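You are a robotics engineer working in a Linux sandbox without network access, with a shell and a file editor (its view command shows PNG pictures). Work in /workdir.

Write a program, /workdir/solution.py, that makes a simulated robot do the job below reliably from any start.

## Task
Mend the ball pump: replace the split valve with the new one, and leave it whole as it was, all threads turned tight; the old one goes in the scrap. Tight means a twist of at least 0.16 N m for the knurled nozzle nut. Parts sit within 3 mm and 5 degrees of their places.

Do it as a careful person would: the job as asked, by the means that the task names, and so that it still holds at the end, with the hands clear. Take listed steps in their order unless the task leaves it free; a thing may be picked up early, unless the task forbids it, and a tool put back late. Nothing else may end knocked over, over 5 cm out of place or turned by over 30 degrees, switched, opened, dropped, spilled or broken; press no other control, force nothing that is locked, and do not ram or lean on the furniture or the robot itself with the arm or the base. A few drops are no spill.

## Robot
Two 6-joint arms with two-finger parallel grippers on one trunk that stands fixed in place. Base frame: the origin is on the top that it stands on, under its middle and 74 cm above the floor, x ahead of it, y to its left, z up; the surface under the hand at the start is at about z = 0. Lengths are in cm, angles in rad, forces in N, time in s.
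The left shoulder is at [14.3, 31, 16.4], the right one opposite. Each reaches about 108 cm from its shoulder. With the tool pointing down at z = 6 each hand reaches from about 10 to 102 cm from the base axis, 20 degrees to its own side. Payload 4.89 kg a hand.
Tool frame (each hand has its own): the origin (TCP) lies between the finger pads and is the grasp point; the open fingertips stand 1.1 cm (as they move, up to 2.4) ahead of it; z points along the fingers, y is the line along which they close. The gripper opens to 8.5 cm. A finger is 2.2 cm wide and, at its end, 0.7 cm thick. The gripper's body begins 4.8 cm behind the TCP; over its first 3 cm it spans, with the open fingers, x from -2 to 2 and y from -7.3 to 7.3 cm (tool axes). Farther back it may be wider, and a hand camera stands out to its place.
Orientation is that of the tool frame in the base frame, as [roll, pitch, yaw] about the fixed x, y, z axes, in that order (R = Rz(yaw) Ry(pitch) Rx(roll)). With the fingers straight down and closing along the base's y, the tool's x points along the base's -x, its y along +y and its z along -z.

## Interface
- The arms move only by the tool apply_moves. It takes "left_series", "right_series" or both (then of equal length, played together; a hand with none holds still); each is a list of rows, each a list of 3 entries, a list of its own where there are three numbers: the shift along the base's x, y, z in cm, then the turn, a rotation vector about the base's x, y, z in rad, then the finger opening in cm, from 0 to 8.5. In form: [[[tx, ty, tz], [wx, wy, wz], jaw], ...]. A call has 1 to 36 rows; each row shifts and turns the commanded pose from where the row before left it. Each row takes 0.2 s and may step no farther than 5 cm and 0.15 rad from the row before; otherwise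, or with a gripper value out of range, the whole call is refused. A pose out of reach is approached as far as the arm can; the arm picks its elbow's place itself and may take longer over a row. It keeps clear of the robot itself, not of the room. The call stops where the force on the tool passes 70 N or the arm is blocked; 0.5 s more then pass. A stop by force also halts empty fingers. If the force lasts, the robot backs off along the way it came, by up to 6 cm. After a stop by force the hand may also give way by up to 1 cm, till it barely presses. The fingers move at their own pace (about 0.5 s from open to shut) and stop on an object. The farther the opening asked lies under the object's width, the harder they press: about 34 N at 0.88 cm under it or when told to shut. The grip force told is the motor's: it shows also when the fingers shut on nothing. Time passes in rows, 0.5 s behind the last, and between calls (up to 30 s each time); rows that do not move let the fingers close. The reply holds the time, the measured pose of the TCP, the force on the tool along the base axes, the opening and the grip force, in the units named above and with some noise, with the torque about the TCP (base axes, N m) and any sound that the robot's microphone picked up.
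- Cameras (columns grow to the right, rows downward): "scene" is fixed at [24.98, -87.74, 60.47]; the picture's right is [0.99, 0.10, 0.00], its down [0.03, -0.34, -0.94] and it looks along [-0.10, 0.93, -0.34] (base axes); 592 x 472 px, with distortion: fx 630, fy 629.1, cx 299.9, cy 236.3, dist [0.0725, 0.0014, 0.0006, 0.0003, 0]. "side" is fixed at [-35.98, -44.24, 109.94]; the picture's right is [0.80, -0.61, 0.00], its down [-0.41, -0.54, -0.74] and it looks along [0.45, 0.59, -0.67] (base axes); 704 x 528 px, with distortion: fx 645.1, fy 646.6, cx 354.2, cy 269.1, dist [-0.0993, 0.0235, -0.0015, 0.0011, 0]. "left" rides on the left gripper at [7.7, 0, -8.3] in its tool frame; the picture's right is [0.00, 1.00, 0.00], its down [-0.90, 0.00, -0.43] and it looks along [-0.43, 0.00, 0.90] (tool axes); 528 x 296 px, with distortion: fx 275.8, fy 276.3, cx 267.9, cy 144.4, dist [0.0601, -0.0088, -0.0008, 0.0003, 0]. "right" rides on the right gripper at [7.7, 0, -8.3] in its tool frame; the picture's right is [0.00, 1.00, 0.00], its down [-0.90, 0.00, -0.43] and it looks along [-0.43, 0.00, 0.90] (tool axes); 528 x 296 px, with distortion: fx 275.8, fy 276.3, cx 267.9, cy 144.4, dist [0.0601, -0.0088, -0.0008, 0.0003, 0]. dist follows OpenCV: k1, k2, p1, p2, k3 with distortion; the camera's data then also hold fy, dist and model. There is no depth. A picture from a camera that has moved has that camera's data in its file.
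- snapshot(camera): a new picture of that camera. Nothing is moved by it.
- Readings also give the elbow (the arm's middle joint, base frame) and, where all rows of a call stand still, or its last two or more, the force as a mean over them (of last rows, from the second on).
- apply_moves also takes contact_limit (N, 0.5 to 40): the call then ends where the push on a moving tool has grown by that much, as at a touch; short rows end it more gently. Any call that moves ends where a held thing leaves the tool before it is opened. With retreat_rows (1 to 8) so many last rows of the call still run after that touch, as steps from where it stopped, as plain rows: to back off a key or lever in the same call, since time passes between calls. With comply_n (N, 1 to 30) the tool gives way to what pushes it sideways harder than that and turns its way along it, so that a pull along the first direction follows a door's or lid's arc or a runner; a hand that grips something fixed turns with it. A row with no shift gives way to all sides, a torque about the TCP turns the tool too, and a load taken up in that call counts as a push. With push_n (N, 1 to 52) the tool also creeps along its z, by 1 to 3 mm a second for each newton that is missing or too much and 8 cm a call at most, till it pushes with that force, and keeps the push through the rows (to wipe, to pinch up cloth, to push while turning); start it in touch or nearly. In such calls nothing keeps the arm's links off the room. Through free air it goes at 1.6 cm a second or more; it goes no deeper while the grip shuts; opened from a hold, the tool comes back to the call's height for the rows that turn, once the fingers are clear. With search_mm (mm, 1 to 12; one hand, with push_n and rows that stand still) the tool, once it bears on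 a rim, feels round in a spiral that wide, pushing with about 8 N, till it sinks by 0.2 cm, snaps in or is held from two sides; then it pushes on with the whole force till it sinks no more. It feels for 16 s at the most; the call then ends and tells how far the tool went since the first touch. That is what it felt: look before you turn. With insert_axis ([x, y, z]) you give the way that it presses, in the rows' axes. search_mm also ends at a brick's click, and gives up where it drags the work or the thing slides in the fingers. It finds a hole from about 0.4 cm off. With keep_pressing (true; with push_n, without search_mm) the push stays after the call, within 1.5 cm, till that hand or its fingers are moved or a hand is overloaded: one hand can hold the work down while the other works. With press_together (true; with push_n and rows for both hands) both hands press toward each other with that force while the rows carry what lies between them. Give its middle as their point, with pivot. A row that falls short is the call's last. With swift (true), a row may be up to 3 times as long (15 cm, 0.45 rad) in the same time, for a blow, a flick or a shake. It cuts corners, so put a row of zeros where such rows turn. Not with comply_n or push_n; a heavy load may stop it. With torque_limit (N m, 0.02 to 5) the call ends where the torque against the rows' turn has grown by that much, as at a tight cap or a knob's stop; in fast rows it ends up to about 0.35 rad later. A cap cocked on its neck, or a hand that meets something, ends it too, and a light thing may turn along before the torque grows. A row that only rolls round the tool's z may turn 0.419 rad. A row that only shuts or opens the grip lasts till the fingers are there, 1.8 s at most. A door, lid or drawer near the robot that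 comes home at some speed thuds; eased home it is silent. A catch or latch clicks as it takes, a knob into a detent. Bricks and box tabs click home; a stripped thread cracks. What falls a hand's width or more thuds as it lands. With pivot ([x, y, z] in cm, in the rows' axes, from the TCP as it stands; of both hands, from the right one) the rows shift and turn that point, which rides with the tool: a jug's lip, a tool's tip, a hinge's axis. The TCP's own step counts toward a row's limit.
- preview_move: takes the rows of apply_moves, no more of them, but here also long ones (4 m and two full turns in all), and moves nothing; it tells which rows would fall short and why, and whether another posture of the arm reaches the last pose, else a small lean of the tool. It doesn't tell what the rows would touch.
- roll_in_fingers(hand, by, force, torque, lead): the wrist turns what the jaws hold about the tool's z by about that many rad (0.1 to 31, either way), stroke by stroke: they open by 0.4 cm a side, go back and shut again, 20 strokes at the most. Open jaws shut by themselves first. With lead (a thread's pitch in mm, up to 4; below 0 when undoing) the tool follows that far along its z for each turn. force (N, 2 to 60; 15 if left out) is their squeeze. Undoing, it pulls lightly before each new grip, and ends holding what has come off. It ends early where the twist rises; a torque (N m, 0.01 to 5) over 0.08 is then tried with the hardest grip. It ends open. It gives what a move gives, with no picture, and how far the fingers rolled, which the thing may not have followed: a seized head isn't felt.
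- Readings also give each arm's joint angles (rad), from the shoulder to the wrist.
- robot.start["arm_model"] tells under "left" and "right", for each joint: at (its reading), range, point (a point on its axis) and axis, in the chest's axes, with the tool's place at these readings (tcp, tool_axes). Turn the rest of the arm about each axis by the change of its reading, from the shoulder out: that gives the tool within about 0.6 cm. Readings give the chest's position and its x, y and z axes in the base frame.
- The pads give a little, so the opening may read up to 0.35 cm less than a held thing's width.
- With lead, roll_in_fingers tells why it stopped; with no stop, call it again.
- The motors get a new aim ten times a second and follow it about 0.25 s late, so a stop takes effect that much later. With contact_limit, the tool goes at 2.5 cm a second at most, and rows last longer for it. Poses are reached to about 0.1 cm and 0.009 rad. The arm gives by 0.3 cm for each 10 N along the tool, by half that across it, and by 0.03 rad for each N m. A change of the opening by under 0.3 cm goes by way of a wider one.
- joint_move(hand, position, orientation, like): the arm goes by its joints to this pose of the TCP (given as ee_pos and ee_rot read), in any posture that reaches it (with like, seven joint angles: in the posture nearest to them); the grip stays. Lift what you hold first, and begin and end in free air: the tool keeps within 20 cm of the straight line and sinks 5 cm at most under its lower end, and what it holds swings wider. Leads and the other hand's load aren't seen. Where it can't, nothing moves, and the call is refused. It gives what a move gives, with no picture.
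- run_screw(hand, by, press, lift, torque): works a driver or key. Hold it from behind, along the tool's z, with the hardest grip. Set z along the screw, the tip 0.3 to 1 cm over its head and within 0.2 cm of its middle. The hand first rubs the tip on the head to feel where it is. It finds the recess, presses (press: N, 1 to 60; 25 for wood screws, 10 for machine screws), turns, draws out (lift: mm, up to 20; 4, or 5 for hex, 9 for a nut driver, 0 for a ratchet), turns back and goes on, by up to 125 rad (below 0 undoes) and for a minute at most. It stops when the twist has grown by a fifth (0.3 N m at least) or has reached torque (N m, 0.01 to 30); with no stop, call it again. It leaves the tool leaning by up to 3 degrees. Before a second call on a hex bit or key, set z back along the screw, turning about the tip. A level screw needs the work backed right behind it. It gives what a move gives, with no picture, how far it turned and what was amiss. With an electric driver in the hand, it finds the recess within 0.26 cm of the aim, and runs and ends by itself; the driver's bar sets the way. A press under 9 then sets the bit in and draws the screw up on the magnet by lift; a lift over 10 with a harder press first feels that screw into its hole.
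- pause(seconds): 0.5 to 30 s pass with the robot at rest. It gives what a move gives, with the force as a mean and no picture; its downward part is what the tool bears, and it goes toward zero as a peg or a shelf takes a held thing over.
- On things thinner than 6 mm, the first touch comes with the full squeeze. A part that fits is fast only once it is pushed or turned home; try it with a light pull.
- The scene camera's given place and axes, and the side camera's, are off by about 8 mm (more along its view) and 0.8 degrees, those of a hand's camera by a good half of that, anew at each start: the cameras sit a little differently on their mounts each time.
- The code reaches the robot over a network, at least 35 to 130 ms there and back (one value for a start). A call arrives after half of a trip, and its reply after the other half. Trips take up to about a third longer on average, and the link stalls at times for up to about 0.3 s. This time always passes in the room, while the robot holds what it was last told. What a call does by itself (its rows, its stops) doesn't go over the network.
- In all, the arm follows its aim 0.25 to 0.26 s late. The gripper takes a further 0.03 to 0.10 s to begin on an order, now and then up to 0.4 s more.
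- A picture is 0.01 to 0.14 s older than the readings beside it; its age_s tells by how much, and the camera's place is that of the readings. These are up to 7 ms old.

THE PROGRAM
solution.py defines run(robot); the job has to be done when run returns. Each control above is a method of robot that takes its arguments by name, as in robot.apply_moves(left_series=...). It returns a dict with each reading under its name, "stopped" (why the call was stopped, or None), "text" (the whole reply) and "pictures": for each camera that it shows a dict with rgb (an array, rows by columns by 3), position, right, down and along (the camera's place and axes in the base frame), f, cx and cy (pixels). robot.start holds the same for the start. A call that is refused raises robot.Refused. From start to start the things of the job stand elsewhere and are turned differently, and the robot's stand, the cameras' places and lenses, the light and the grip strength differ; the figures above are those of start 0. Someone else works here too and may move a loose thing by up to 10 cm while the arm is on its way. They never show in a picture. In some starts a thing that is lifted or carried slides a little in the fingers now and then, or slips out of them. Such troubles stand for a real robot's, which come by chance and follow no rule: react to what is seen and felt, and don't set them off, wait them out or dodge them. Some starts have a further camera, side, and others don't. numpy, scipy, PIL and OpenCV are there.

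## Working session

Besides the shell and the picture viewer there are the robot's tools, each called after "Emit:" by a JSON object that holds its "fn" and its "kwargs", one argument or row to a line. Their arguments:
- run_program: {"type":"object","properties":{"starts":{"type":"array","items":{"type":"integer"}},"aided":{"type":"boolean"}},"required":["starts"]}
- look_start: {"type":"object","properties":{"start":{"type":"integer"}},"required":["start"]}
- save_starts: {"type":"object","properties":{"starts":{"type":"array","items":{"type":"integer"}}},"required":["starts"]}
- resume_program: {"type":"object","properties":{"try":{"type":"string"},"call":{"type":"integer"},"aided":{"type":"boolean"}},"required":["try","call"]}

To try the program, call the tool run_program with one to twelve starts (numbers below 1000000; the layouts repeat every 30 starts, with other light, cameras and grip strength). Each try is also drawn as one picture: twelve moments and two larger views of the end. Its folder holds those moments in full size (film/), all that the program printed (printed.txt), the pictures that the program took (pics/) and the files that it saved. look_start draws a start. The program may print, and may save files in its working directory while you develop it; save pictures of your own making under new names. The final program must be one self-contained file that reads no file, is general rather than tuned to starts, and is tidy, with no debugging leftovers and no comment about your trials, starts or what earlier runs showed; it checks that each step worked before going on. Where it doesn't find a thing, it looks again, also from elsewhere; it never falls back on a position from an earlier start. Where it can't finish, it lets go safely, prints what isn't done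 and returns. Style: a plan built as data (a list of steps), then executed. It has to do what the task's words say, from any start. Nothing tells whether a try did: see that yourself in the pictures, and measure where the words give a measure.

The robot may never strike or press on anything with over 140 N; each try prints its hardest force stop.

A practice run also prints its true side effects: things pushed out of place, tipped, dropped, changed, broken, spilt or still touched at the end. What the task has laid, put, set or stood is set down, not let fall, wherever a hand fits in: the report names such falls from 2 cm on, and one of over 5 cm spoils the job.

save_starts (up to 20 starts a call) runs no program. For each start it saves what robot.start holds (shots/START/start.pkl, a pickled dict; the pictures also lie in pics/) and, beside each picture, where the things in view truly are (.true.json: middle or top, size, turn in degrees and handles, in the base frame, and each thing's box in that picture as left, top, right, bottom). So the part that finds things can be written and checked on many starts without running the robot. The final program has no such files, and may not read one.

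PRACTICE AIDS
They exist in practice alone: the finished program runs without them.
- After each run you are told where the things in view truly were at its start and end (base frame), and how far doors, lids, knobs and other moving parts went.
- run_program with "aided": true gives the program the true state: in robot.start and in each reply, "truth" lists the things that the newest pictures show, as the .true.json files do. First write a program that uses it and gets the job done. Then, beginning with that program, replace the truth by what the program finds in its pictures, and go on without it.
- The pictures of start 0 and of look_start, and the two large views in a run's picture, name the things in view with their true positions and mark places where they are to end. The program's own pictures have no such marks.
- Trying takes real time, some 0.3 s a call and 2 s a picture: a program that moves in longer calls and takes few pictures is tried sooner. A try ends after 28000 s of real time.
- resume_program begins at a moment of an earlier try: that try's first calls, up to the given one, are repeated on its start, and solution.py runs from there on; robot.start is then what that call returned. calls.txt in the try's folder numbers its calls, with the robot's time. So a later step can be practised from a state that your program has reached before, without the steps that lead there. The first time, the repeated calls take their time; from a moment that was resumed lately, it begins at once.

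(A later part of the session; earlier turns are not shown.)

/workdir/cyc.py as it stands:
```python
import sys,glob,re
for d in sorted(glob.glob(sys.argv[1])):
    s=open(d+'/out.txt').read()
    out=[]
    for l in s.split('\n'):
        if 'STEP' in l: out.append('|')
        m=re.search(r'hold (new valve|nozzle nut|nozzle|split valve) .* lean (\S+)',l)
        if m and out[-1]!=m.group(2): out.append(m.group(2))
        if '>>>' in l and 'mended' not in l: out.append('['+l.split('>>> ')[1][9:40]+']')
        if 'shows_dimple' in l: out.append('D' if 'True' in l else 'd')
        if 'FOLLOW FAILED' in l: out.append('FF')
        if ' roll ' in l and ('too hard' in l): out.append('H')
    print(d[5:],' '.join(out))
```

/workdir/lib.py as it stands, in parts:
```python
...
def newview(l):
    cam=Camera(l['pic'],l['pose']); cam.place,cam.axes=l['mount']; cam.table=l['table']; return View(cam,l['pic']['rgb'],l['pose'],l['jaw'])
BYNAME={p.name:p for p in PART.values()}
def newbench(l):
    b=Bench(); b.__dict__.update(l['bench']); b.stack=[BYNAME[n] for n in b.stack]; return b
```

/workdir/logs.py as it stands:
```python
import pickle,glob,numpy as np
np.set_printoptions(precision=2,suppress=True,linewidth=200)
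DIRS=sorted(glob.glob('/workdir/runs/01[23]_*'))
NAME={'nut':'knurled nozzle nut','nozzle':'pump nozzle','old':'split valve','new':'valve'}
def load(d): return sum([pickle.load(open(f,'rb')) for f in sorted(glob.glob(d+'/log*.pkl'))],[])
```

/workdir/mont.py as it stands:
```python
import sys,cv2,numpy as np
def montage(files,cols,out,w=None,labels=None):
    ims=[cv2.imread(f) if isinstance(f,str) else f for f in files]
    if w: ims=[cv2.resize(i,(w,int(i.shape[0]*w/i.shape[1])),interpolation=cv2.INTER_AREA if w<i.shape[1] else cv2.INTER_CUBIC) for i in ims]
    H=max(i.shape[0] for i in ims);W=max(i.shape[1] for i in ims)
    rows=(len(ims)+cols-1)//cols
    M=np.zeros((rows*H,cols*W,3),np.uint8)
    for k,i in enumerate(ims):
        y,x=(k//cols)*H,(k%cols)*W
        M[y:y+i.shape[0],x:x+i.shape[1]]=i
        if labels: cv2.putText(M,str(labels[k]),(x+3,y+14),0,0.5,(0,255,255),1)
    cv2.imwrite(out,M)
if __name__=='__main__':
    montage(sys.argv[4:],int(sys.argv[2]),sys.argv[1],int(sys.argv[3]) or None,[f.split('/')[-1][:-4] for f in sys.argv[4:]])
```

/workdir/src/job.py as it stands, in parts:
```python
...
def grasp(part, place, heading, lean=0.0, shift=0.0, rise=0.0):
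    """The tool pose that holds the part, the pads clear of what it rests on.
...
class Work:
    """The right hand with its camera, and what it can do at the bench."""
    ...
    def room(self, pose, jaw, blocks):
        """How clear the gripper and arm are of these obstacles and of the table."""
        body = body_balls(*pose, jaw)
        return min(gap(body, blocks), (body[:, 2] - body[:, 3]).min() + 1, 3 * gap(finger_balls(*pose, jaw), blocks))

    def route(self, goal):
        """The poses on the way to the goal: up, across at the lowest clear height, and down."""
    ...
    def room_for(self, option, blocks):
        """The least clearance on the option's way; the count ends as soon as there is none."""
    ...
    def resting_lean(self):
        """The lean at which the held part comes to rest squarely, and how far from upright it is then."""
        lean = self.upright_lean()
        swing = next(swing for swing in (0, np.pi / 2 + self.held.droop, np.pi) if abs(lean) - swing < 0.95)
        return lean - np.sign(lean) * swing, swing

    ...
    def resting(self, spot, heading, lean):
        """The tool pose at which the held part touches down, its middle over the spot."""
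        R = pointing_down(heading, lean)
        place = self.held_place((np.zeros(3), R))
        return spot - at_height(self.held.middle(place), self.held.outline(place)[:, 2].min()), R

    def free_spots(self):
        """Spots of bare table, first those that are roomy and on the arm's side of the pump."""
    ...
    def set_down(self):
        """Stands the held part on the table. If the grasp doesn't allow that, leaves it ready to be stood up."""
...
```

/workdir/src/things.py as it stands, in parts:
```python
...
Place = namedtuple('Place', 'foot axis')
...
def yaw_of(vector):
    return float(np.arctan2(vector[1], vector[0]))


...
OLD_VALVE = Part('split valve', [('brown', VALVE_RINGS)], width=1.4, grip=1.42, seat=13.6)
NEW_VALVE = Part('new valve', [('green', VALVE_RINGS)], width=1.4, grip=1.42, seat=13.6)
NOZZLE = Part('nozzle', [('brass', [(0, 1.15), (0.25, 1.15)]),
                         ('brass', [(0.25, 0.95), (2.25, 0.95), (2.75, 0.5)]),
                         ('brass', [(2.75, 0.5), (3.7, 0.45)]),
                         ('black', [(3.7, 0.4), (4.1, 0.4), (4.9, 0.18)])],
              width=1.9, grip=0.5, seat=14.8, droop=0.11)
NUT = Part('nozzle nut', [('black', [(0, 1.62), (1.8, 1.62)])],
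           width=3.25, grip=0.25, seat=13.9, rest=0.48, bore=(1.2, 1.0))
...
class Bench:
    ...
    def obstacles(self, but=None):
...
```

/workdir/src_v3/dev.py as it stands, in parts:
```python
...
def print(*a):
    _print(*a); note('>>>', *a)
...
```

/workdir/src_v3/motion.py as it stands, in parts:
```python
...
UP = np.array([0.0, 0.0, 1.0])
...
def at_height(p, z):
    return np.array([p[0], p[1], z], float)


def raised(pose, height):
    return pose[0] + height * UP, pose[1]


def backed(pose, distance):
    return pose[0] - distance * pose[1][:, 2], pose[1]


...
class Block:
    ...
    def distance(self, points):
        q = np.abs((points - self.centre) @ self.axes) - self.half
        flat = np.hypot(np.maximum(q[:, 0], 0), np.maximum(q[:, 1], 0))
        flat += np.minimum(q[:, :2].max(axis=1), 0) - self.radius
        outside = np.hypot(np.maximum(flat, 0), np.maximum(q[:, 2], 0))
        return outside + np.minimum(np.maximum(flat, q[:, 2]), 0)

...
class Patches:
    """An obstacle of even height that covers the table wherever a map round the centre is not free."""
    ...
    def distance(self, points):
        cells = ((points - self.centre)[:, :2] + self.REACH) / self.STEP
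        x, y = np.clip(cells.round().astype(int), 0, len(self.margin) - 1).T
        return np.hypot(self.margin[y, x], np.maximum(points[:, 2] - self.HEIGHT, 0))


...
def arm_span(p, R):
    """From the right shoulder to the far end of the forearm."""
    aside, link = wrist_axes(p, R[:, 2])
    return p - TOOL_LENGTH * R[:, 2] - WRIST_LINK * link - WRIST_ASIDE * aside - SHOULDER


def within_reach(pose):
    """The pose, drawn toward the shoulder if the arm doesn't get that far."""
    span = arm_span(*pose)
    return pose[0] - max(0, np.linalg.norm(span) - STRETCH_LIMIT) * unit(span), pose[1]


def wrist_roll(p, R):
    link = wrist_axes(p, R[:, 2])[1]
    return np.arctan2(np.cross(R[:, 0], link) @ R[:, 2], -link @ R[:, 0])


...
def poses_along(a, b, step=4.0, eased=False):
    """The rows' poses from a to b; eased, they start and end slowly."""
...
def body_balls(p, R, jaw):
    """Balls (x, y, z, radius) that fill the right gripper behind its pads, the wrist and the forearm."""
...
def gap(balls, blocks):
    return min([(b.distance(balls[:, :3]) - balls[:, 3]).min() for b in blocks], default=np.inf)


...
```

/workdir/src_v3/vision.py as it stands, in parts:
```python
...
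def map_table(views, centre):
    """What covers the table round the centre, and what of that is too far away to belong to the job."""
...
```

```bash
cd /workdir; python3 cyc.py 'runs/03[23]_*'; tail -42 runs/033_start27/out.txt | cut -c1-330; tail -22 runs/033_start27/calls.txt | tr '\n' ';'
```

```text
032_start10 | | D | -0.00 | 0.00 | -0.00 | D D 2.27 0.70 d d 2.35 0.78 D 0.00 | 0.00 | 0.00 | | |
032_start11 | | D | -0.00 | -0.00 | 0.00 | D D 2.35 1.57 0.78 d d 2.35 1.97 0.78 D 0.00 | 0.00 | 0.00 | | |
032_start12 | | D | -0.01 | 0.00 | -0.00 | D D -3.04 D 0.00 | 0.00 | -0.00 | | |
032_start13 | | D | -0.01 | 0.00 | -0.00 | D D D 0.00 | 0.00 | 0.00 | | |
032_start14 | | D | -0.00 | -0.00 | 0.00 | D D 2.27 0.70 d d 2.27 0.70 D -0.10 | -0.00 | -0.00 | | |
032_start15 | | D | -0.01 | -0.00 | -0.00 | D D [the fingers have not closed on ] | 1.57 0.70 d d 2.27 0.70 D -0.00 | 0.00 | -0.00 | | |
032_start16 | | D | -0.01 | -0.00 | -0.00 | D D 2.35 0.78 d d 2.27 0.78 D -0.10 | -0.00 | -0.00 | | |
032_start17 | | D | -0.00 | -0.00 FF [the nozzle has slipped out of t] | -0.00 | -0.00 | D D 2.27 0.70 d d 2.27 0.70 D -0.00 | 0.00 | -0.00 | | |
032_start18 | | D | -0.00 | 0.00 | 0.00 | D D 2.27 0.70 d d 2.35 0.78 D -0.00 | -0.00 | 0.00 | | |
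032_start9 | FF | D | -0.00 | -0.00 | -0.00 | D D 2.35 0.78 d d 2.35 0.78 D -0.00 | -0.00 | 0.00 | | |
033_start19 | | D | -0.00 | -0.00 [the nozzle has slipped out of t] | -0.00 | 0.00 | D D 2.35 0.70 d d 2.35 0.71 D -0.00 | -0.00 | -0.00 | | |
033_start20 | | D | 0.00 | -0.00 | 0.00 | D D -3.14 D -0.00 | -0.00 | -0.00 | | |
033_start21 | | D | -0.01 | 0.00 | -0.00 | D D 2.27 0.78 d d 2.35 0.78 D 0.00 | 0.00 | -0.00 | | |
033_start22 | | D | 0.00 | -0.00 | -0.00 | D D 1.57 0.70 d d 2.27 0.70 D 0.00 | -0.00 | 0.00 | | |
033_start23 | | D | 0.00 | 0.00 | -0.00 | D D 2.35 0.70 d d 2.27 0.78 D -0.10 | 0.00 | 0.00 | | |
033_start24 | | D | 0.01 | 0.00 | -0.00 | D D 2.28 0.70 FF [the new valve has slipped out o] | d d 2.27 0.70 D -0.10 | -0.00 | 0.00 | | |
033_start25 | | D | 0.00 | -0.00 | -0.00 | D D -2.84 D -0.00 | -0.00 | 0.00 | | |
033_start27 | | D | 0.00 | -0.00 | -0.00 | D D 2.35 FF [the hand did not get where it w] FF [the hand did not get where it w] FF [the hand did not get where it w] FF [the hand did not get where it w] FF [the hand did not get where it w] FF [the hand did not get where it w] [ put the new valve in; put the ]
033_start28 | | D | 0.00 | -0.00 | -0.00 | D D -3.14 D 0.00 | -0.01 | 0.00 | | |
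033_start29 | | D | -0.00 | -0.00 | -0.00 | D D 2.27 0.70 d d 2.35 0.70 D 0.00 | -0.00 | -0.01 | | |
 294.3     sight_pump  [split valve] -> [[16.99 19.83  0.  ], -1.12, -0.7111633] (0.2s)
 294.3     sight_pump  [new valve] -> [[16.99 19.83  0.  ], -1.12, -1.0] (0.2s)
 294.3     sight_pump  [nozzle] -> [[16.99 19.93  0.  ], -1.65, 0.2167209] (0.5s)
 294.3     sight_pump  [] -> [[16.99 19.82  0.  ], 0.00, 0.65154827] (0.1s)
 294.3 STEP put the new valve in
 294.3   pick_up new valve
 294.3     find new valve
 294.3       choose cost 0.00 heading -4.19 lean 0.01 jaw 6.0 room 3.6
 300.3       PIC 24 look_at<look_closely [ 8.64 23.63 12.31] | split valve [25.4, 35.3, 1.6] t0 | new valve [9.2, 23.1, 1.2] t0 | nozzle [19.1, -4.0, 2.5] t0 | nozzle nut [19.0, 6.0, 0.9] t0
 300.3       sight_part  new valve [ 9.1  23.11  1.2 ] 12 -> [[0.79071367, Place([ 9.15 23.11  0.  ] [0. 0. 1.])]] (0.2s)
 300.3       choose cost 0.82 heading 0.52 lean 0.01 jaw 6.0 room 1.4
 306.1       PIC 25 look_at<look_closely [ 9.66 23.41 12.18] | split valve [25.4, 35.3, 1.6] t0 | new valve [9.2, 23.1, 1.2] t0 | nozzle [19.1, -4.0, 2.5] t0 | nozzle nut [19.0, 6.0, 0.9] t0
 306.1       sight_part  new valve [ 9.15 23.11  1.2 ] 12 -> [[0.86473954, Place([ 9.11 23.11  0.  ] [0. 0. 1.])]] (0.2s)
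 306.1       shows_dimple Place([ 9.15 23.11  0.  ] [0. 0. 1.]) -> True (0.0s)
 306.1       shows_dimple Place([ 9.11 23.11  0.  ] [0. 0. 1.]) -> True (0.0s)
 306.1     choose cost 0.00 heading -3.40 lean -0.79 jaw 3.2 room 1.9
 313.5     PIC 26 pick_up<g [ 1.91 25.15  8.71] | split valve [25.4, 35.3, 1.6] t0 | new valve [9.2, 23.1, 1.2] t0 | nozzle [19.1, -4.0, 2.5] t0 | nozzle nut [19.0, 6.0, 0.9] t0
 313.5     check_place  new valve Place([ 9.11 23.11  2.4 ] [-0. -0. -1.]) -> Place([ 9.26 23.11  2.4 ] [ 0.  0. -1.]) (0.0s)
 315.1     PIC 27 pick_up<g [ 5.42 24.06  5.41] | split valve [25.4, 35.3, 1.6] t0 | new valve [9.2, 23.1, 1.2] t0 | nozzle [19.1, -4.0, 2.5] t0 | nozzle nut [19.0, 6.0, 0.9] t0
 315.1     check_place  new valve Place([ 9.26 23.11  2.4 ] [ 0.  0. -1.]) -> Place([ 9.28 23.11  2.4 ] [ 0.  0. -1.]) (0.0s)
 319.7     hold new valve [0.54 0.   1.59] lean 2.35 w 1.33 err [ 0.05 -0.09  0.05]
 322.4   set_down
 322.4     choose cost 0.15 heading 1.57 lean 0.78 jaw 3.2 room 1.2
 334.1 FOLLOW FAILED right [ 3.1  24.6  39.91]  idth: 1.33 right_grasp_force: 37.7 right_joint angles: [1.655, 0.611, 0.0, 0.731, 1.033, 2.3, -1.084] right_elbow: [3.21, -17.47, 51.44] right joints allow a turn about the tool's z of: [4.014, -1.92] chest position: [0.02, -0.01, 16.4] chest axes: [[1.0, 0.0, 0.0], [0.0, 1.0, 0.0]
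 334.1 >>> Setback: the hand did not get where it was sent (out of reach).
 334.1 recover
 336.0 FOLLOW FAILED right [ 3.1  24.6  39.91]  idth: 1.33 right_grasp_force: 37.0 right_joint angles: [1.655, 0.611, 0.0, 0.731, 1.033, 2.3, -1.084] right_elbow: [3.21, -17.47, 51.44] right joints allow a turn about the tool's z of: [4.014, -1.92] chest position: [0.02, -0.01, 16.4] chest axes: [[1.0, 0.0, 0.0], [0.0, 1.0, 0.0]
 336.0 >>> Setback: the hand did not get where it was sent (out of reach).
 336.0 recover
 338.0 FOLLOW FAILED right [ 3.1  24.6  39.91]  idth: 1.33 right_grasp_force: 37.2 right_joint angles: [1.655, 0.611, 0.0, 0.731, 1.033, 2.3, -1.084] right_elbow: [3.21, -17.47, 51.44] right joints allow a turn about the tool's z of: [4.014, -1.92] chest position: [0.02, -0.01, 16.4] chest axes: [[1.0, 0.0, 0.0], [0.0, 1.0, 0.0]
 338.0 >>> Setback: the hand did not get where it was sent (out of reach).
 338.0 recover
 339.9 FOLLOW FAILED right [ 3.1  24.6  39.91]  idth: 1.33 right_grasp_force: 37.3 right_joint angles: [1.655, 0.611, 0.0, 0.731, 1.033, 2.3, -1.084] right_elbow: [3.21, -17.47, 51.44] right joints allow a turn about the tool's z of: [4.014, -1.92] chest position: [0.02, -0.01, 16.4] chest axes: [[1.0, 0.0, 0.0], [0.0, 1.0, 0.0]
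 339.9 >>> Setback: the hand did not get where it was sent (out of reach).
 394.0 touch True [ 3.03 24.49  3.08] foot [ 4.48 24.11  2.33]
 394.0 let_go
 402.5 FOLLOW FAILED right [ 2.94 24.45 39.95]  t_width: 2.37 right_grasp_force: 0.0 right_joint angles: [1.658, 0.609, 0.0, 0.733, 1.031, 2.3, -1.08] right_elbow: [2.93, -17.81, 51.3] right joints allow a turn about the tool's z of: [4.014, -1.92] chest position: [0.02, -0.01, 16.4] chest axes: [[1.0, 0.0, 0.0], [0.0, 1.0, 0.0]
 402.5 >>> Setback: the hand did not get where it was sent (out of reach).
 404.4 FOLLOW FAILED right [ 2.94 24.45 39.95]  t_width: 2.37 right_grasp_force: 0.1 right_joint angles: [1.658, 0.609, 0.0, 0.733, 1.031, 2.3, -1.08] right_elbow: [2.93, -17.81, 51.3] right joints allow a turn about the tool's z of: [4.014, -1.92] chest position: [0.02, -0.01, 16.4] chest axes: [[1.0, 0.0, 0.0], [0.0, 1.0, 0.0]
 404.4 >>> Setback: the hand did not get where it was sent (out of reach).
 404.4 >>> Not done: put the new valve in; put the nozzle back; put the nut back; turn the nut tight; see that the split valve is still in the scrap; take the hand away.
 404.4 real 310.94141721725464
125 328.5 s preview_move;126 333.1 s apply_moves;127 334.1 s apply_moves;128 335.0 s apply_moves;129 336.0 s apply_moves;130 336.9 s apply_moves;131 338.0 s apply_moves;132 338.8 s apply_moves;133 339.9 s apply_moves;134 347.8 s apply_moves;135 355.6 s apply_moves;136 363.4 s apply_moves;137 371.3 s apply_moves;138 379.1 s apply_moves;139 387.0 s apply_moves;140 394.0 s apply_moves;141 395.4 s apply_moves;142 397.5 s apply_moves;143 401.4 s apply_moves;144 402.5 s apply_moves;145 403.4 s apply_moves;146 404.4 s apply_moves;
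```

View /workdir/runs/033_start27/film.png

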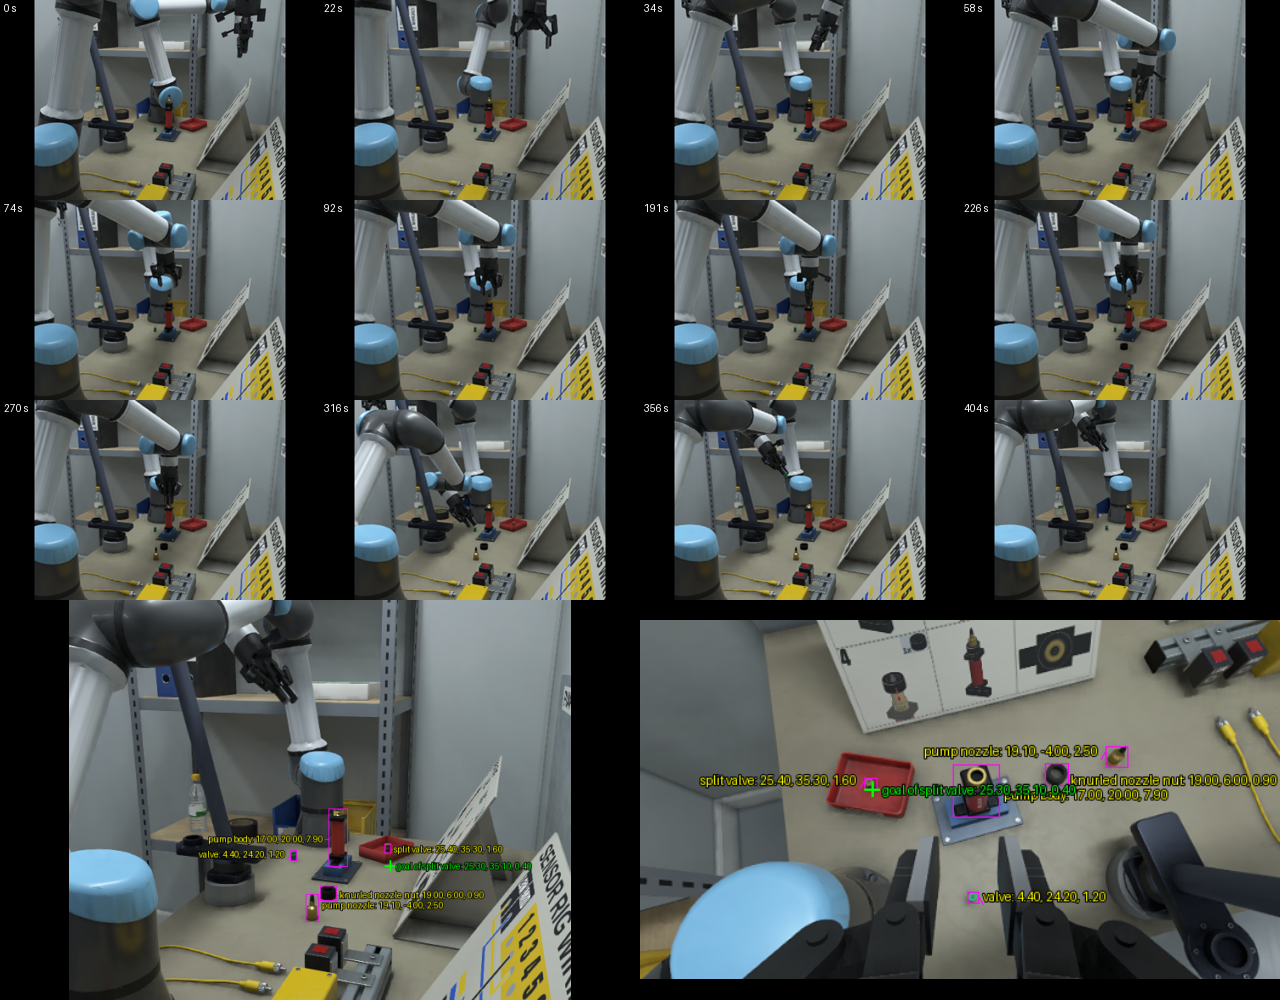

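```bash
cd /workdir && cat > x27.py <<'E'
def experiment(robot):
    L = _pickle.load(open('/workdir/runs/033_start27/log.pkl', 'rb'))
E
cat > t23.py <<'E'
from lib import *
L=load('runs/033_start27'); l=L[-1]
w=Work.__new__(Work); w.bench=b=newbench(l); w.shunned=[]
for q in L[:5]: q['mount']=L[10]['mount']
b.covered,b.clutter=map_table([newview(q) for q in L[:5]],b.pump)
b.loose={NUT:Place(np.array([19,6,0.]),UP),NOZZLE:Place(np.array([19.1,-4,0.]),UP),OLD_VALVE:Place(np.array([25.4,35.3,0.4]),UP)}
place=Place(np.array([9.28,23.11,2.4]),-UP)
pose=grasp(NEW_VALVE,place,-3.40,-0.79)
class H:
    jaw=0.4
    def can_follow(s,p): return True
w.hand=H(); w.hand.aim=backed(raised(pose,0.5),7.5); print(w.hand.aim[0], wrist_roll(*w.hand.aim))
w.held=NEW_VALVE; w.hold=Place(np.array([0.54,0,1.59]),place.axis@pose[1])
lean,swing=w.resting_lean(); print(lean,swing)
spots=w.free_spots(); print(np.array(spots[:4]))
goal=raised(w.resting(spots[1],np.pi/2,lean),6); print(goal[0],wrist_roll(*goal))
blocks=b.obstacles()
for z in (9.2,11,15,20,25,29,34,40):
    P=[within_reach(p) for p in poses_along((at_height(w.hand.aim[0],z),w.hand.aim[1]),(at_height(goal[0],z),goal[1]),2,True)]
    r=[w.room(p,0.4,blocks) for p in P]; k=np.argmin(r); body=body_balls(*P[k],0.4)
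    d=[gap(body,[q]) for q in blocks]; j=np.argmin(d); i=np.argmin(blocks[j].distance(body[:,:3])-body[:,3])
    print(z,len(P),'min %.1f at %d block %d ball %d'%(r[k],k,j,i), np.array(r[::4]))
R=w.route(goal)
for k,p in enumerate(R):
    if k%3==0: print(k,p[0],p[1][:,2],'%.2f'%wrist_roll(*p),'%.1f'%np.linalg.norm(arm_span(*p)),'%.1f'%w.room(p,0.4,blocks))
E
python3 t23.py; cat > solution.py <<'E'
def run(robot):
    print(robot.start['text'][:600])
    for name, row in (('up', [0, 0, 2]), ('down', [0, 0, -2]), ('x', [2, 0, 0]), ('-y', [0, -2, 0])):
        print(name, robot.preview_move(right_series=[[row, [0, 0, 0], 0.4]] * 3)['text'][:500])
E
```

```text
[ 2.49 24.9   8.87] -1.0902814364108324
0.7807963267948965 1.5707963267948966
[[26.98  9.94  0.  ]
 [ 4.98 15.94  0.  ]
 [26.98  5.94  0.  ]
 [24.98 -0.06  0.  ]]
[ 4.98 14.01  8.21] -0.23470469341097952
9.2 24 min -5.5 at 14 block 3 ball 17 [ 2.35  2.38  1.02 -5.29 -2.73 -2.65]
11 24 min -5.6 at 12 block 3 ball 16 [ 2.64  2.63  0.79 -5.57 -2.39 -0.85]
15 24 min -6.0 at 11 block 3 ball 16 [ 3.11  3.2   0.34 -5.91 -1.6   2.41]
20 24 min -6.6 at 11 block 3 ball 16 [ 3.61  3.95 -0.1  -5.53 -0.57  3.51]
25 24 min -5.8 at 11 block 3 ball 16 [ 4.17  4.69 -0.37 -4.65  0.49  4.45]
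29 24 min -4.9 at 11 block 3 ball 16 [ 4.64  5.25 -0.45 -3.83  1.36  5.23]
34 24 min -3.8 at 11 block 3 ball 16 [ 5.23  5.9  -0.39 -2.76  2.45  6.22]
40 24 min -2.5 at 10 block 3 ball 16 [ 5.82  6.58 -0.07 -1.44  3.77  7.44]
0 [ 2.49 24.9   9.22] [ 0.69 -0.18 -0.7 ] -1.09 64.8 2.3
3 [ 2.49 24.9  13.74] [ 0.69 -0.18 -0.7 ] -1.09 65.8 3.0
6 [ 2.49 24.9  21.53] [ 0.69 -0.18 -0.7 ] -1.09 68.3 3.8
9 [ 2.49 24.9  30.15] [ 0.69 -0.18 -0.7 ] -1.09 72.0 4.8
12 [ 2.49 24.9  37.13] [ 0.69 -0.18 -0.7 ] -1.09 75.5 5.6
15 [ 2.49 24.9  40.  ] [ 0.69 -0.18 -0.7 ] -1.09 77.1 5.7
18 [ 2.6  24.44 40.  ] [ 0.67 -0.15 -0.72] -1.05 75.8 6.0
21 [ 2.88 23.2  40.  ] [ 0.63 -0.05 -0.77] -0.96 72.2 5.3
24 [ 3.28 21.46 40.  ] [ 0.55  0.12 -0.83] -0.82 66.7 -0.1
27 [ 3.74 19.46 40.  ] [ 0.41  0.32 -0.85] -0.66 60.1 -2.4
30 [ 4.19 17.45 40.  ] [ 0.25  0.5  -0.83] -0.51 53.8 1.5
33 [ 4.59 15.71 40.  ] [ 0.12  0.62 -0.78] -0.37 48.9 4.9
36 [ 4.87 14.48 40.  ] [ 0.03  0.68 -0.73] -0.27 45.9 7.4
39 [ 4.98 14.01 40.  ] [ 0.    0.7  -0.71] -0.23 44.9 7.6
42 [ 4.98 14.01 37.07] [ 0.    0.7  -0.71] -0.23 42.7 7.1
45 [ 4.98 14.01 29.94] [ 0.    0.7  -0.71] -0.23 37.8 5.5
48 [ 4.98 14.01 21.14] [ 0.    0.7  -0.71] -0.23 33.0 3.6
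51 [ 4.98 14.01 13.18] [ 0.    0.7  -0.71] -0.23 30.2 1.0
54 [ 4.98 14.01  8.57] [ 0.    0.7  -0.71] -0.23 29.4 -3.6
```

Emit:
{"fn": "resume_program", "kwargs": {
  "try": "runs/033_start27",
  "call": 127
}}

```text
start 27: the program ran to its end; ended at 335 s after 4 calls; force stops 0; side effects: pump valve is still touched; picture: runs/034_start27/film.png
truly, at the start (base frame, cm): valve middle [9.2, 23.1, 1.2], turned -116.0 degrees; pump nozzle middle [17.0, 20.0, 17.3], turned -90.0 degrees; knurled nozzle nut middle [17.0, 20.0, 14.8], turned -90.0 degrees; leaflet middle [44.8, 13.8, 13.3], turned -91.0 degrees; insulating tape middle [53.0, -12.0, 1.0], turned -90.0 degrees; scrap tray middle [25.3, 35.1, 1.4], turned -115.0 degrees
truly, at the end (base frame, cm): valve middle [4.5, 24.3, 38.1], turned -116.0 degrees; pump nozzle middle [19.1, -4.0, 2.5], turned -115.0 degrees; knurled nozzle nut middle [19.0, 6.0, 0.9], turned -165.0 degrees; split valve middle [25.4, 35.3, 1.6], turned -104.0 degrees; scrap top [25.3, 35.1, 0.4], turned -115.0 degrees; pump body middle [17.0, 20.0, 7.9], turned -90.0 degrees
clock: 334.1
left_ee_pos: [-44.29, 27.33, 53.81]
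left_ee_rot: [-3.14, 0.0, -0.037]
left_force: [-0.1, -0.3, -0.3]
left_mean force: [0.09, 0.06, 0.0]
left_ft_torque: [0.0, -0.01, 0.0]
left_width: 8.54
left_grasp_force: 0.1
left_joint angles: [2.599, 0.159, 0.0, 0.887, 1.045, 1.569, -0.579]
left_elbow: [-0.03, 39.16, 58.32]
right_ee_pos: [3.11, 24.6, 39.93]
right_ee_rot: [-3.1, -0.78, -0.302]
right_force: [0.2, 0.1, 0.6]
right_mean force: [-0.05, 0.25, -0.2]
right_ft_torque: [0.0, 0.01, -0.01]
right_width: 1.36
right_grasp_force: 37.4
right_joint angles: [1.655, 0.611, 0.0, 0.731, 1.033, 2.3, -1
up right hand would fall short: row 1, 2, 3 (row 1: the arm would meet the other arm; short by 2.0 cm and 0.0 rad; no clear posture reaches the last pose from here; it does with the tool turned by [0.175, -0.052, 0.192] rad about the base axes)
down every row is in reach
x right hand would fall short: row 1, 2, 3 (row 1: the arm would meet the other arm; short by 2.0 cm and 0.0 rad; no clear posture reaches the last pose from here; it does with the tool turned by [0.175, -0.052, 0.192] rad about the base axes)
-y every row is in reach
```

```bash
cd /workdir && cat > t24.py <<'E'
from lib import *
import glob,pickle
cases=[]
for d in sorted(glob.glob('runs/03[123]_*'))+sorted(glob.glob('runs/023_*')):
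    L=load(d)
    for q in L[:5]: q['mount']=L[10]['mount']
    cov,clu=map_table([newview(q) for q in L[:5]],L[10]['bench']['pump'])
    for a,c in zip(L[4:],L[5:]):
        if a['tag']==c['tag']=='pick_up<g': continue
        start=a['pose']
        if a['tag'].startswith('pick_up'): start=raised(backed(start,3.2),0.5)
        if a['tag'].startswith('reach_on'): start=raised(start,1)
        cases.append(dict(run=d,tags=(a['tag'],c['tag']),start=start,goal=c['pose'],bench=c['bench'],clutter=clu,held=c['held'],hold=c['hold'],jaw=c['jaw']))
pickle.dump([{**c,'clutter':c['clutter'].__dict__} for c in cases],open('routes.pkl','wb')); print(len(cases))
E
python3 t24.py; cat > t25.py <<'E'
from lib import *
import pickle,sys
from multiprocessing import Pool
C=pickle.load(open('routes.pkl','rb'))
def mk(c):
    w=Work.__new__(Work); w.bench=b=newbench(c); b.clutter=Patches.__new__(Patches); b.clutter.__dict__.update(c['clutter'])
    class H: pass
    w.hand=H(); w.hand.aim=c['start']; w.hand.jaw=c['jaw']; w.held=BYNAME.get(c['held']); w.hold=c['hold'] and Place(*c['hold'])
    return w
def one(c):
    w=mk(c); t=time.time(); R=w.route(c['goal']); t=time.time()-t; blocks=w.bench.obstacles()
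    r=np.array([w.room(p,c['jaw'],blocks) for p in R] or [9]); ends=min(r[0],r[-1])
    return r.min(),ends,max([p[0][2] for p in R] or [0]),len(R),t
if __name__=='__main__':
    with Pool(8) as p: res=np.array(p.map(one,C,20))
    bad=np.where(res[:,0]<np.minimum(res[:,1],1.0)-0.3)[0]
    print(len(C),'routes; tight:',len(bad),'negative',(res[bad,0]<0).sum(),'top>=40:',(res[:,2]>=39.5).sum(),'rows %.1f'%res[:,3].mean(),'time %.2f max %.2f'%(res[:,4].mean(),res[:,4].max()))
    for k in bad[np.argsort(res[bad,0])][:25]: print(k,C[k]['run'][5:],*C[k]['tags'],C[k]['start'][0],C[k]['goal'][0],res[k,:4])
E
nproc; time python3 t25.py; grep -n -B12 -A3 "have not closed" runs/032_start15/out.txt | cut -c1-260; grep "FOLLOW FAILED" runs/032_start9/out.txt | cut -c1-200
```

```text
2563
2
2563 routes; tight: 0 negative 0 top>=40: 4 rows 16.6 time 0.08 max 0.71
116- 284.2       PIC 24 look_at<look_closely [ 4.26 24.18 11.94] | split valve [17.3, 35.2, 1.6] t0 | new valve [4.1, 23.5, 1.2] t0 | nozzle [19.1, -4.1, 2.5] t0 | nozzle nut [19.1, 6.0, 0.9] t0
117- 284.2       sight_part  new valve [ 4.09 23.46  1.2 ] 12 -> [[0.8526203, Place([ 4.08 23.49  0.  ] [0. 0. 1.])]] (0.2s)
118- 284.2       choose cost 0.76 heading 0.52 lean 0.03 jaw 6.0 room 5.0
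119- 287.8       PIC 25 look_at<look_closely [ 4.9  23.79 11.92] | split valve [17.3, 35.2, 1.6] t0 | new valve [4.1, 23.5, 1.2] t0 | nozzle [19.1, -4.1, 2.5] t0 | nozzle nut [19.1, 6.0, 0.9] t0
120- 287.8       sight_part  new valve [ 4.08 23.49  1.2 ] 12 -> [[0.8756374, Place([ 4.08 23.46  0.  ] [0. 0. 1.])]] (0.2s)
121- 287.8       shows_dimple Place([ 4.08 23.49  0.  ] [0. 0. 1.]) -> True (0.0s)
122- 287.8       shows_dimple Place([ 4.08 23.46  0.  ] [0. 0. 1.]) -> True (0.0s)
123- 287.8     choose cost 0.00 heading 0.52 lean -0.79 jaw 3.2 room 0.6
124- 293.5     PIC 26 pick_up<g [10.33 27.02  8.72] | new valve [4.1, 23.5, 1.2] t0 | nozzle [19.1, -4.1, 2.5] t0 | nozzle nut [19.1, 6.0, 0.9] t0
125- 293.5     check_place  new valve Place([ 4.08 23.46  2.4 ] [-0. -0. -1.]) -> Place([ 4.02 23.42  2.4 ] [ 0.  0. -1.]) (0.0s)
126- 294.9     PIC 27 pick_up<g [ 7.33 25.47  5.35] | new valve [4.1, 23.5, 1.2] t0 | nozzle [19.1, -4.1, 2.5] t0 | nozzle nut [19.1, 6.0, 0.9] t0
127- 294.9     check_place  new valve Place([ 4.02 23.42  2.4 ] [ 0.  0. -1.]) -> Place([ 4.04 23.42  2.4 ] [ 0.  0. -1.]) (0.0s)
128: 298.7 >>> Setback: the fingers have not closed on the new valve.
129- 298.7 recover
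130- 298.7   let_go
131- 302.0   inspect
   6.1 FOLLOW FAILED left [-44.47  27.4   53.97]  width: 8.53 right_grasp_force: 0.1 right_joint angles: [0.674, 0.051, 0.0, 1.328, 1.349, 1.662, -1.222] right_elbow: [7.29, -39.98, 58.78] left joints
real	0m40.686s
user	1m19.916s
sys	0m0.133s
```

```bash
cd /workdir && sed -n 128,150p runs/032_start15/out.txt | cut -c1-230; cat > t26.py <<'E'
exec(open('t23.py').read().split("lean,swing=")[0])
class Stop(Exception): pass
def go(goal):
    print('goal',goal[0],goal[1][:,2]); blocks=b.obstacles()
    for z in (9.2,11,15,20,25,29,34,40):
        P=[within_reach(p) for p in poses_along((at_height(w.hand.aim[0],z),w.hand.aim[1]),(at_height(goal[0],z),goal[1]),2,True)]
        r=[w.room(p,0.4,blocks) for p in P]; k=np.argmin(r); body=body_balls(*P[k],0.4)
        d=[gap(body,[q]) for q in blocks]; j=np.argmin(d); i=np.argmin(blocks[j].distance(body[:,:3])-body[:,3])
        print(z,len(P),'min %.1f at %d block %d ball %d'%(r[k],k,j,i))
    raise Stop
w.go=go
ch=w.choose
def choose(o,but=None):
    i=ch(o,but); print('cost',o[i].cost,'heading',yaw_of(o[i].stops[0][1][:,1])-np.pi/2,'room',w.room_for(o[i],b.obstacles())); return i
w.choose=choose
try: w.set_down()
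except Stop: pass
L=load('runs/032_start15'); montage([(255*(L[k]['pic']['rgb'][...,::-1]/255.)**0.7).astype(np.uint8) for k in (26,27,28,29)],2,'v/a.png',None,[26,27,28,29])
E
python3 t26.py
```

```text
 298.7 >>> Setback: the fingers have not closed on the new valve.
 298.7 recover
 298.7   let_go
 302.0   inspect
 302.0     choose cost 0.00 heading 1.57 lean 0.36 jaw 6.0 room 6.8
 307.9     PIC 28 look_at<inspect [17.12 18.46 24.9 ] | split valve [17.3, 35.2, 1.6] t0 | new valve [2.3, 22.4, 0.7] t90 | nozzle [19.1, -4.1, 2.5] t0 | nozzle nut [19.1, 6.0, 0.9] t0
 307.9     sight_pump  [nozzle, nozzle nut] -> [[17.09 19.74  0.  ], -2.12, 0.42353874] (0.7s)
 307.9     sight_pump  [split valve] -> [[17.08 19.94  0.  ], -1.12, -0.8539916] (0.2s)
 307.9     sight_pump  [new valve] -> [[17.08 19.94  0.  ], -1.12, -1.0] (0.2s)
 307.9     sight_pump  [nozzle] -> [[17.08 19.99  0.  ], -1.45, 0.13213821] (0.4s)
 307.9     sight_pump  [] -> [[17.08 19.96  0.  ], 0.00, 0.8306292] (0.1s)
 307.9 STEP put the new valve in
 307.9   pick_up new valve
 307.9     find new valve
 307.9       choose cost 0.00 heading 1.57 lean 0.03 jaw 6.0 room 4.2
 313.7       PIC 29 look_at<look_closely [ 4.13 24.24 11.96] | split valve [17.3, 35.2, 1.6] t0 | new valve [2.3, 22.4, 0.7] t90 | nozzle [19.1, -4.1, 2.5] t0 | nozzle nut [19.1, 6.0, 0.9] t0
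 313.7       sight_part  new valve [ 4.04 23.42  1.2 ] 12 -> [[0.9168479, Place([ 1.4  21.77  0.7 ] [0.83 0.56 0.  ])]] (0.2s)
 313.7       choose cost 0.75 heading 0.52 lean 0.03 jaw 6.0 room 5.5
 317.3       PIC 30 look_at<look_closely [ 3.05 22.77 11.97] | split valve [17.3, 35.2, 1.6] t0 | new valve [2.3, 22.4, 0.7] t90 | nozzle [19.1, -4.1, 2.5] t0 | nozzle nut [19.1, 6.0, 0.9] t0
 317.3       sight_part  new valve [ 2.4  22.45  0.7 ] 12 -> [[0.91884965, Place([ 1.37 21.73  0.7 ] [0.83 0.56 0.  ])]] (0.2s)
 317.3     choose cost 4.00 heading 0.60 lean -0.00 jaw 3.2 room 4.4
 318.9     PIC 31 pick_up<g [ 2.25 22.34 10.57] | new valve [2.3, 22.4, 0.7] t90 | nozzle [19.1, -4.1, 2.5] t0 | nozzle nut [19.1, 6.0, 0.9] t0
 318.9     check_place  new valve Place([ 1.37 21.73  0.7 ] [0.83 0.56 0.  ]) -> Place([ 1.38 21.7   0.7 ] [0.82 0.57 0.  ]) (0.1s)
[ 2.49 24.9   8.87] -1.0902814364108324
cost 0.0 heading 1.5707963267948966 room 1.0974526140165524
goal [26.98  8.01  8.21] [ 0.    0.7  -0.71]
9.2 23 min -3.7 at 9 block 3 ball 16
11 23 min -3.4 at 9 block 3 ball 16
15 23 min -2.6 at 9 block 3 ball 16
20 23 min -1.7 at 8 block 3 ball 16
25 23 min -0.9 at 8 block 3 ball 16
29 23 min -0.2 at 8 block 3 ball 16
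34 23 min 0.8 at 8 block 3 ball 16
40 23 min 2.0 at 8 block 3 ball 16
```

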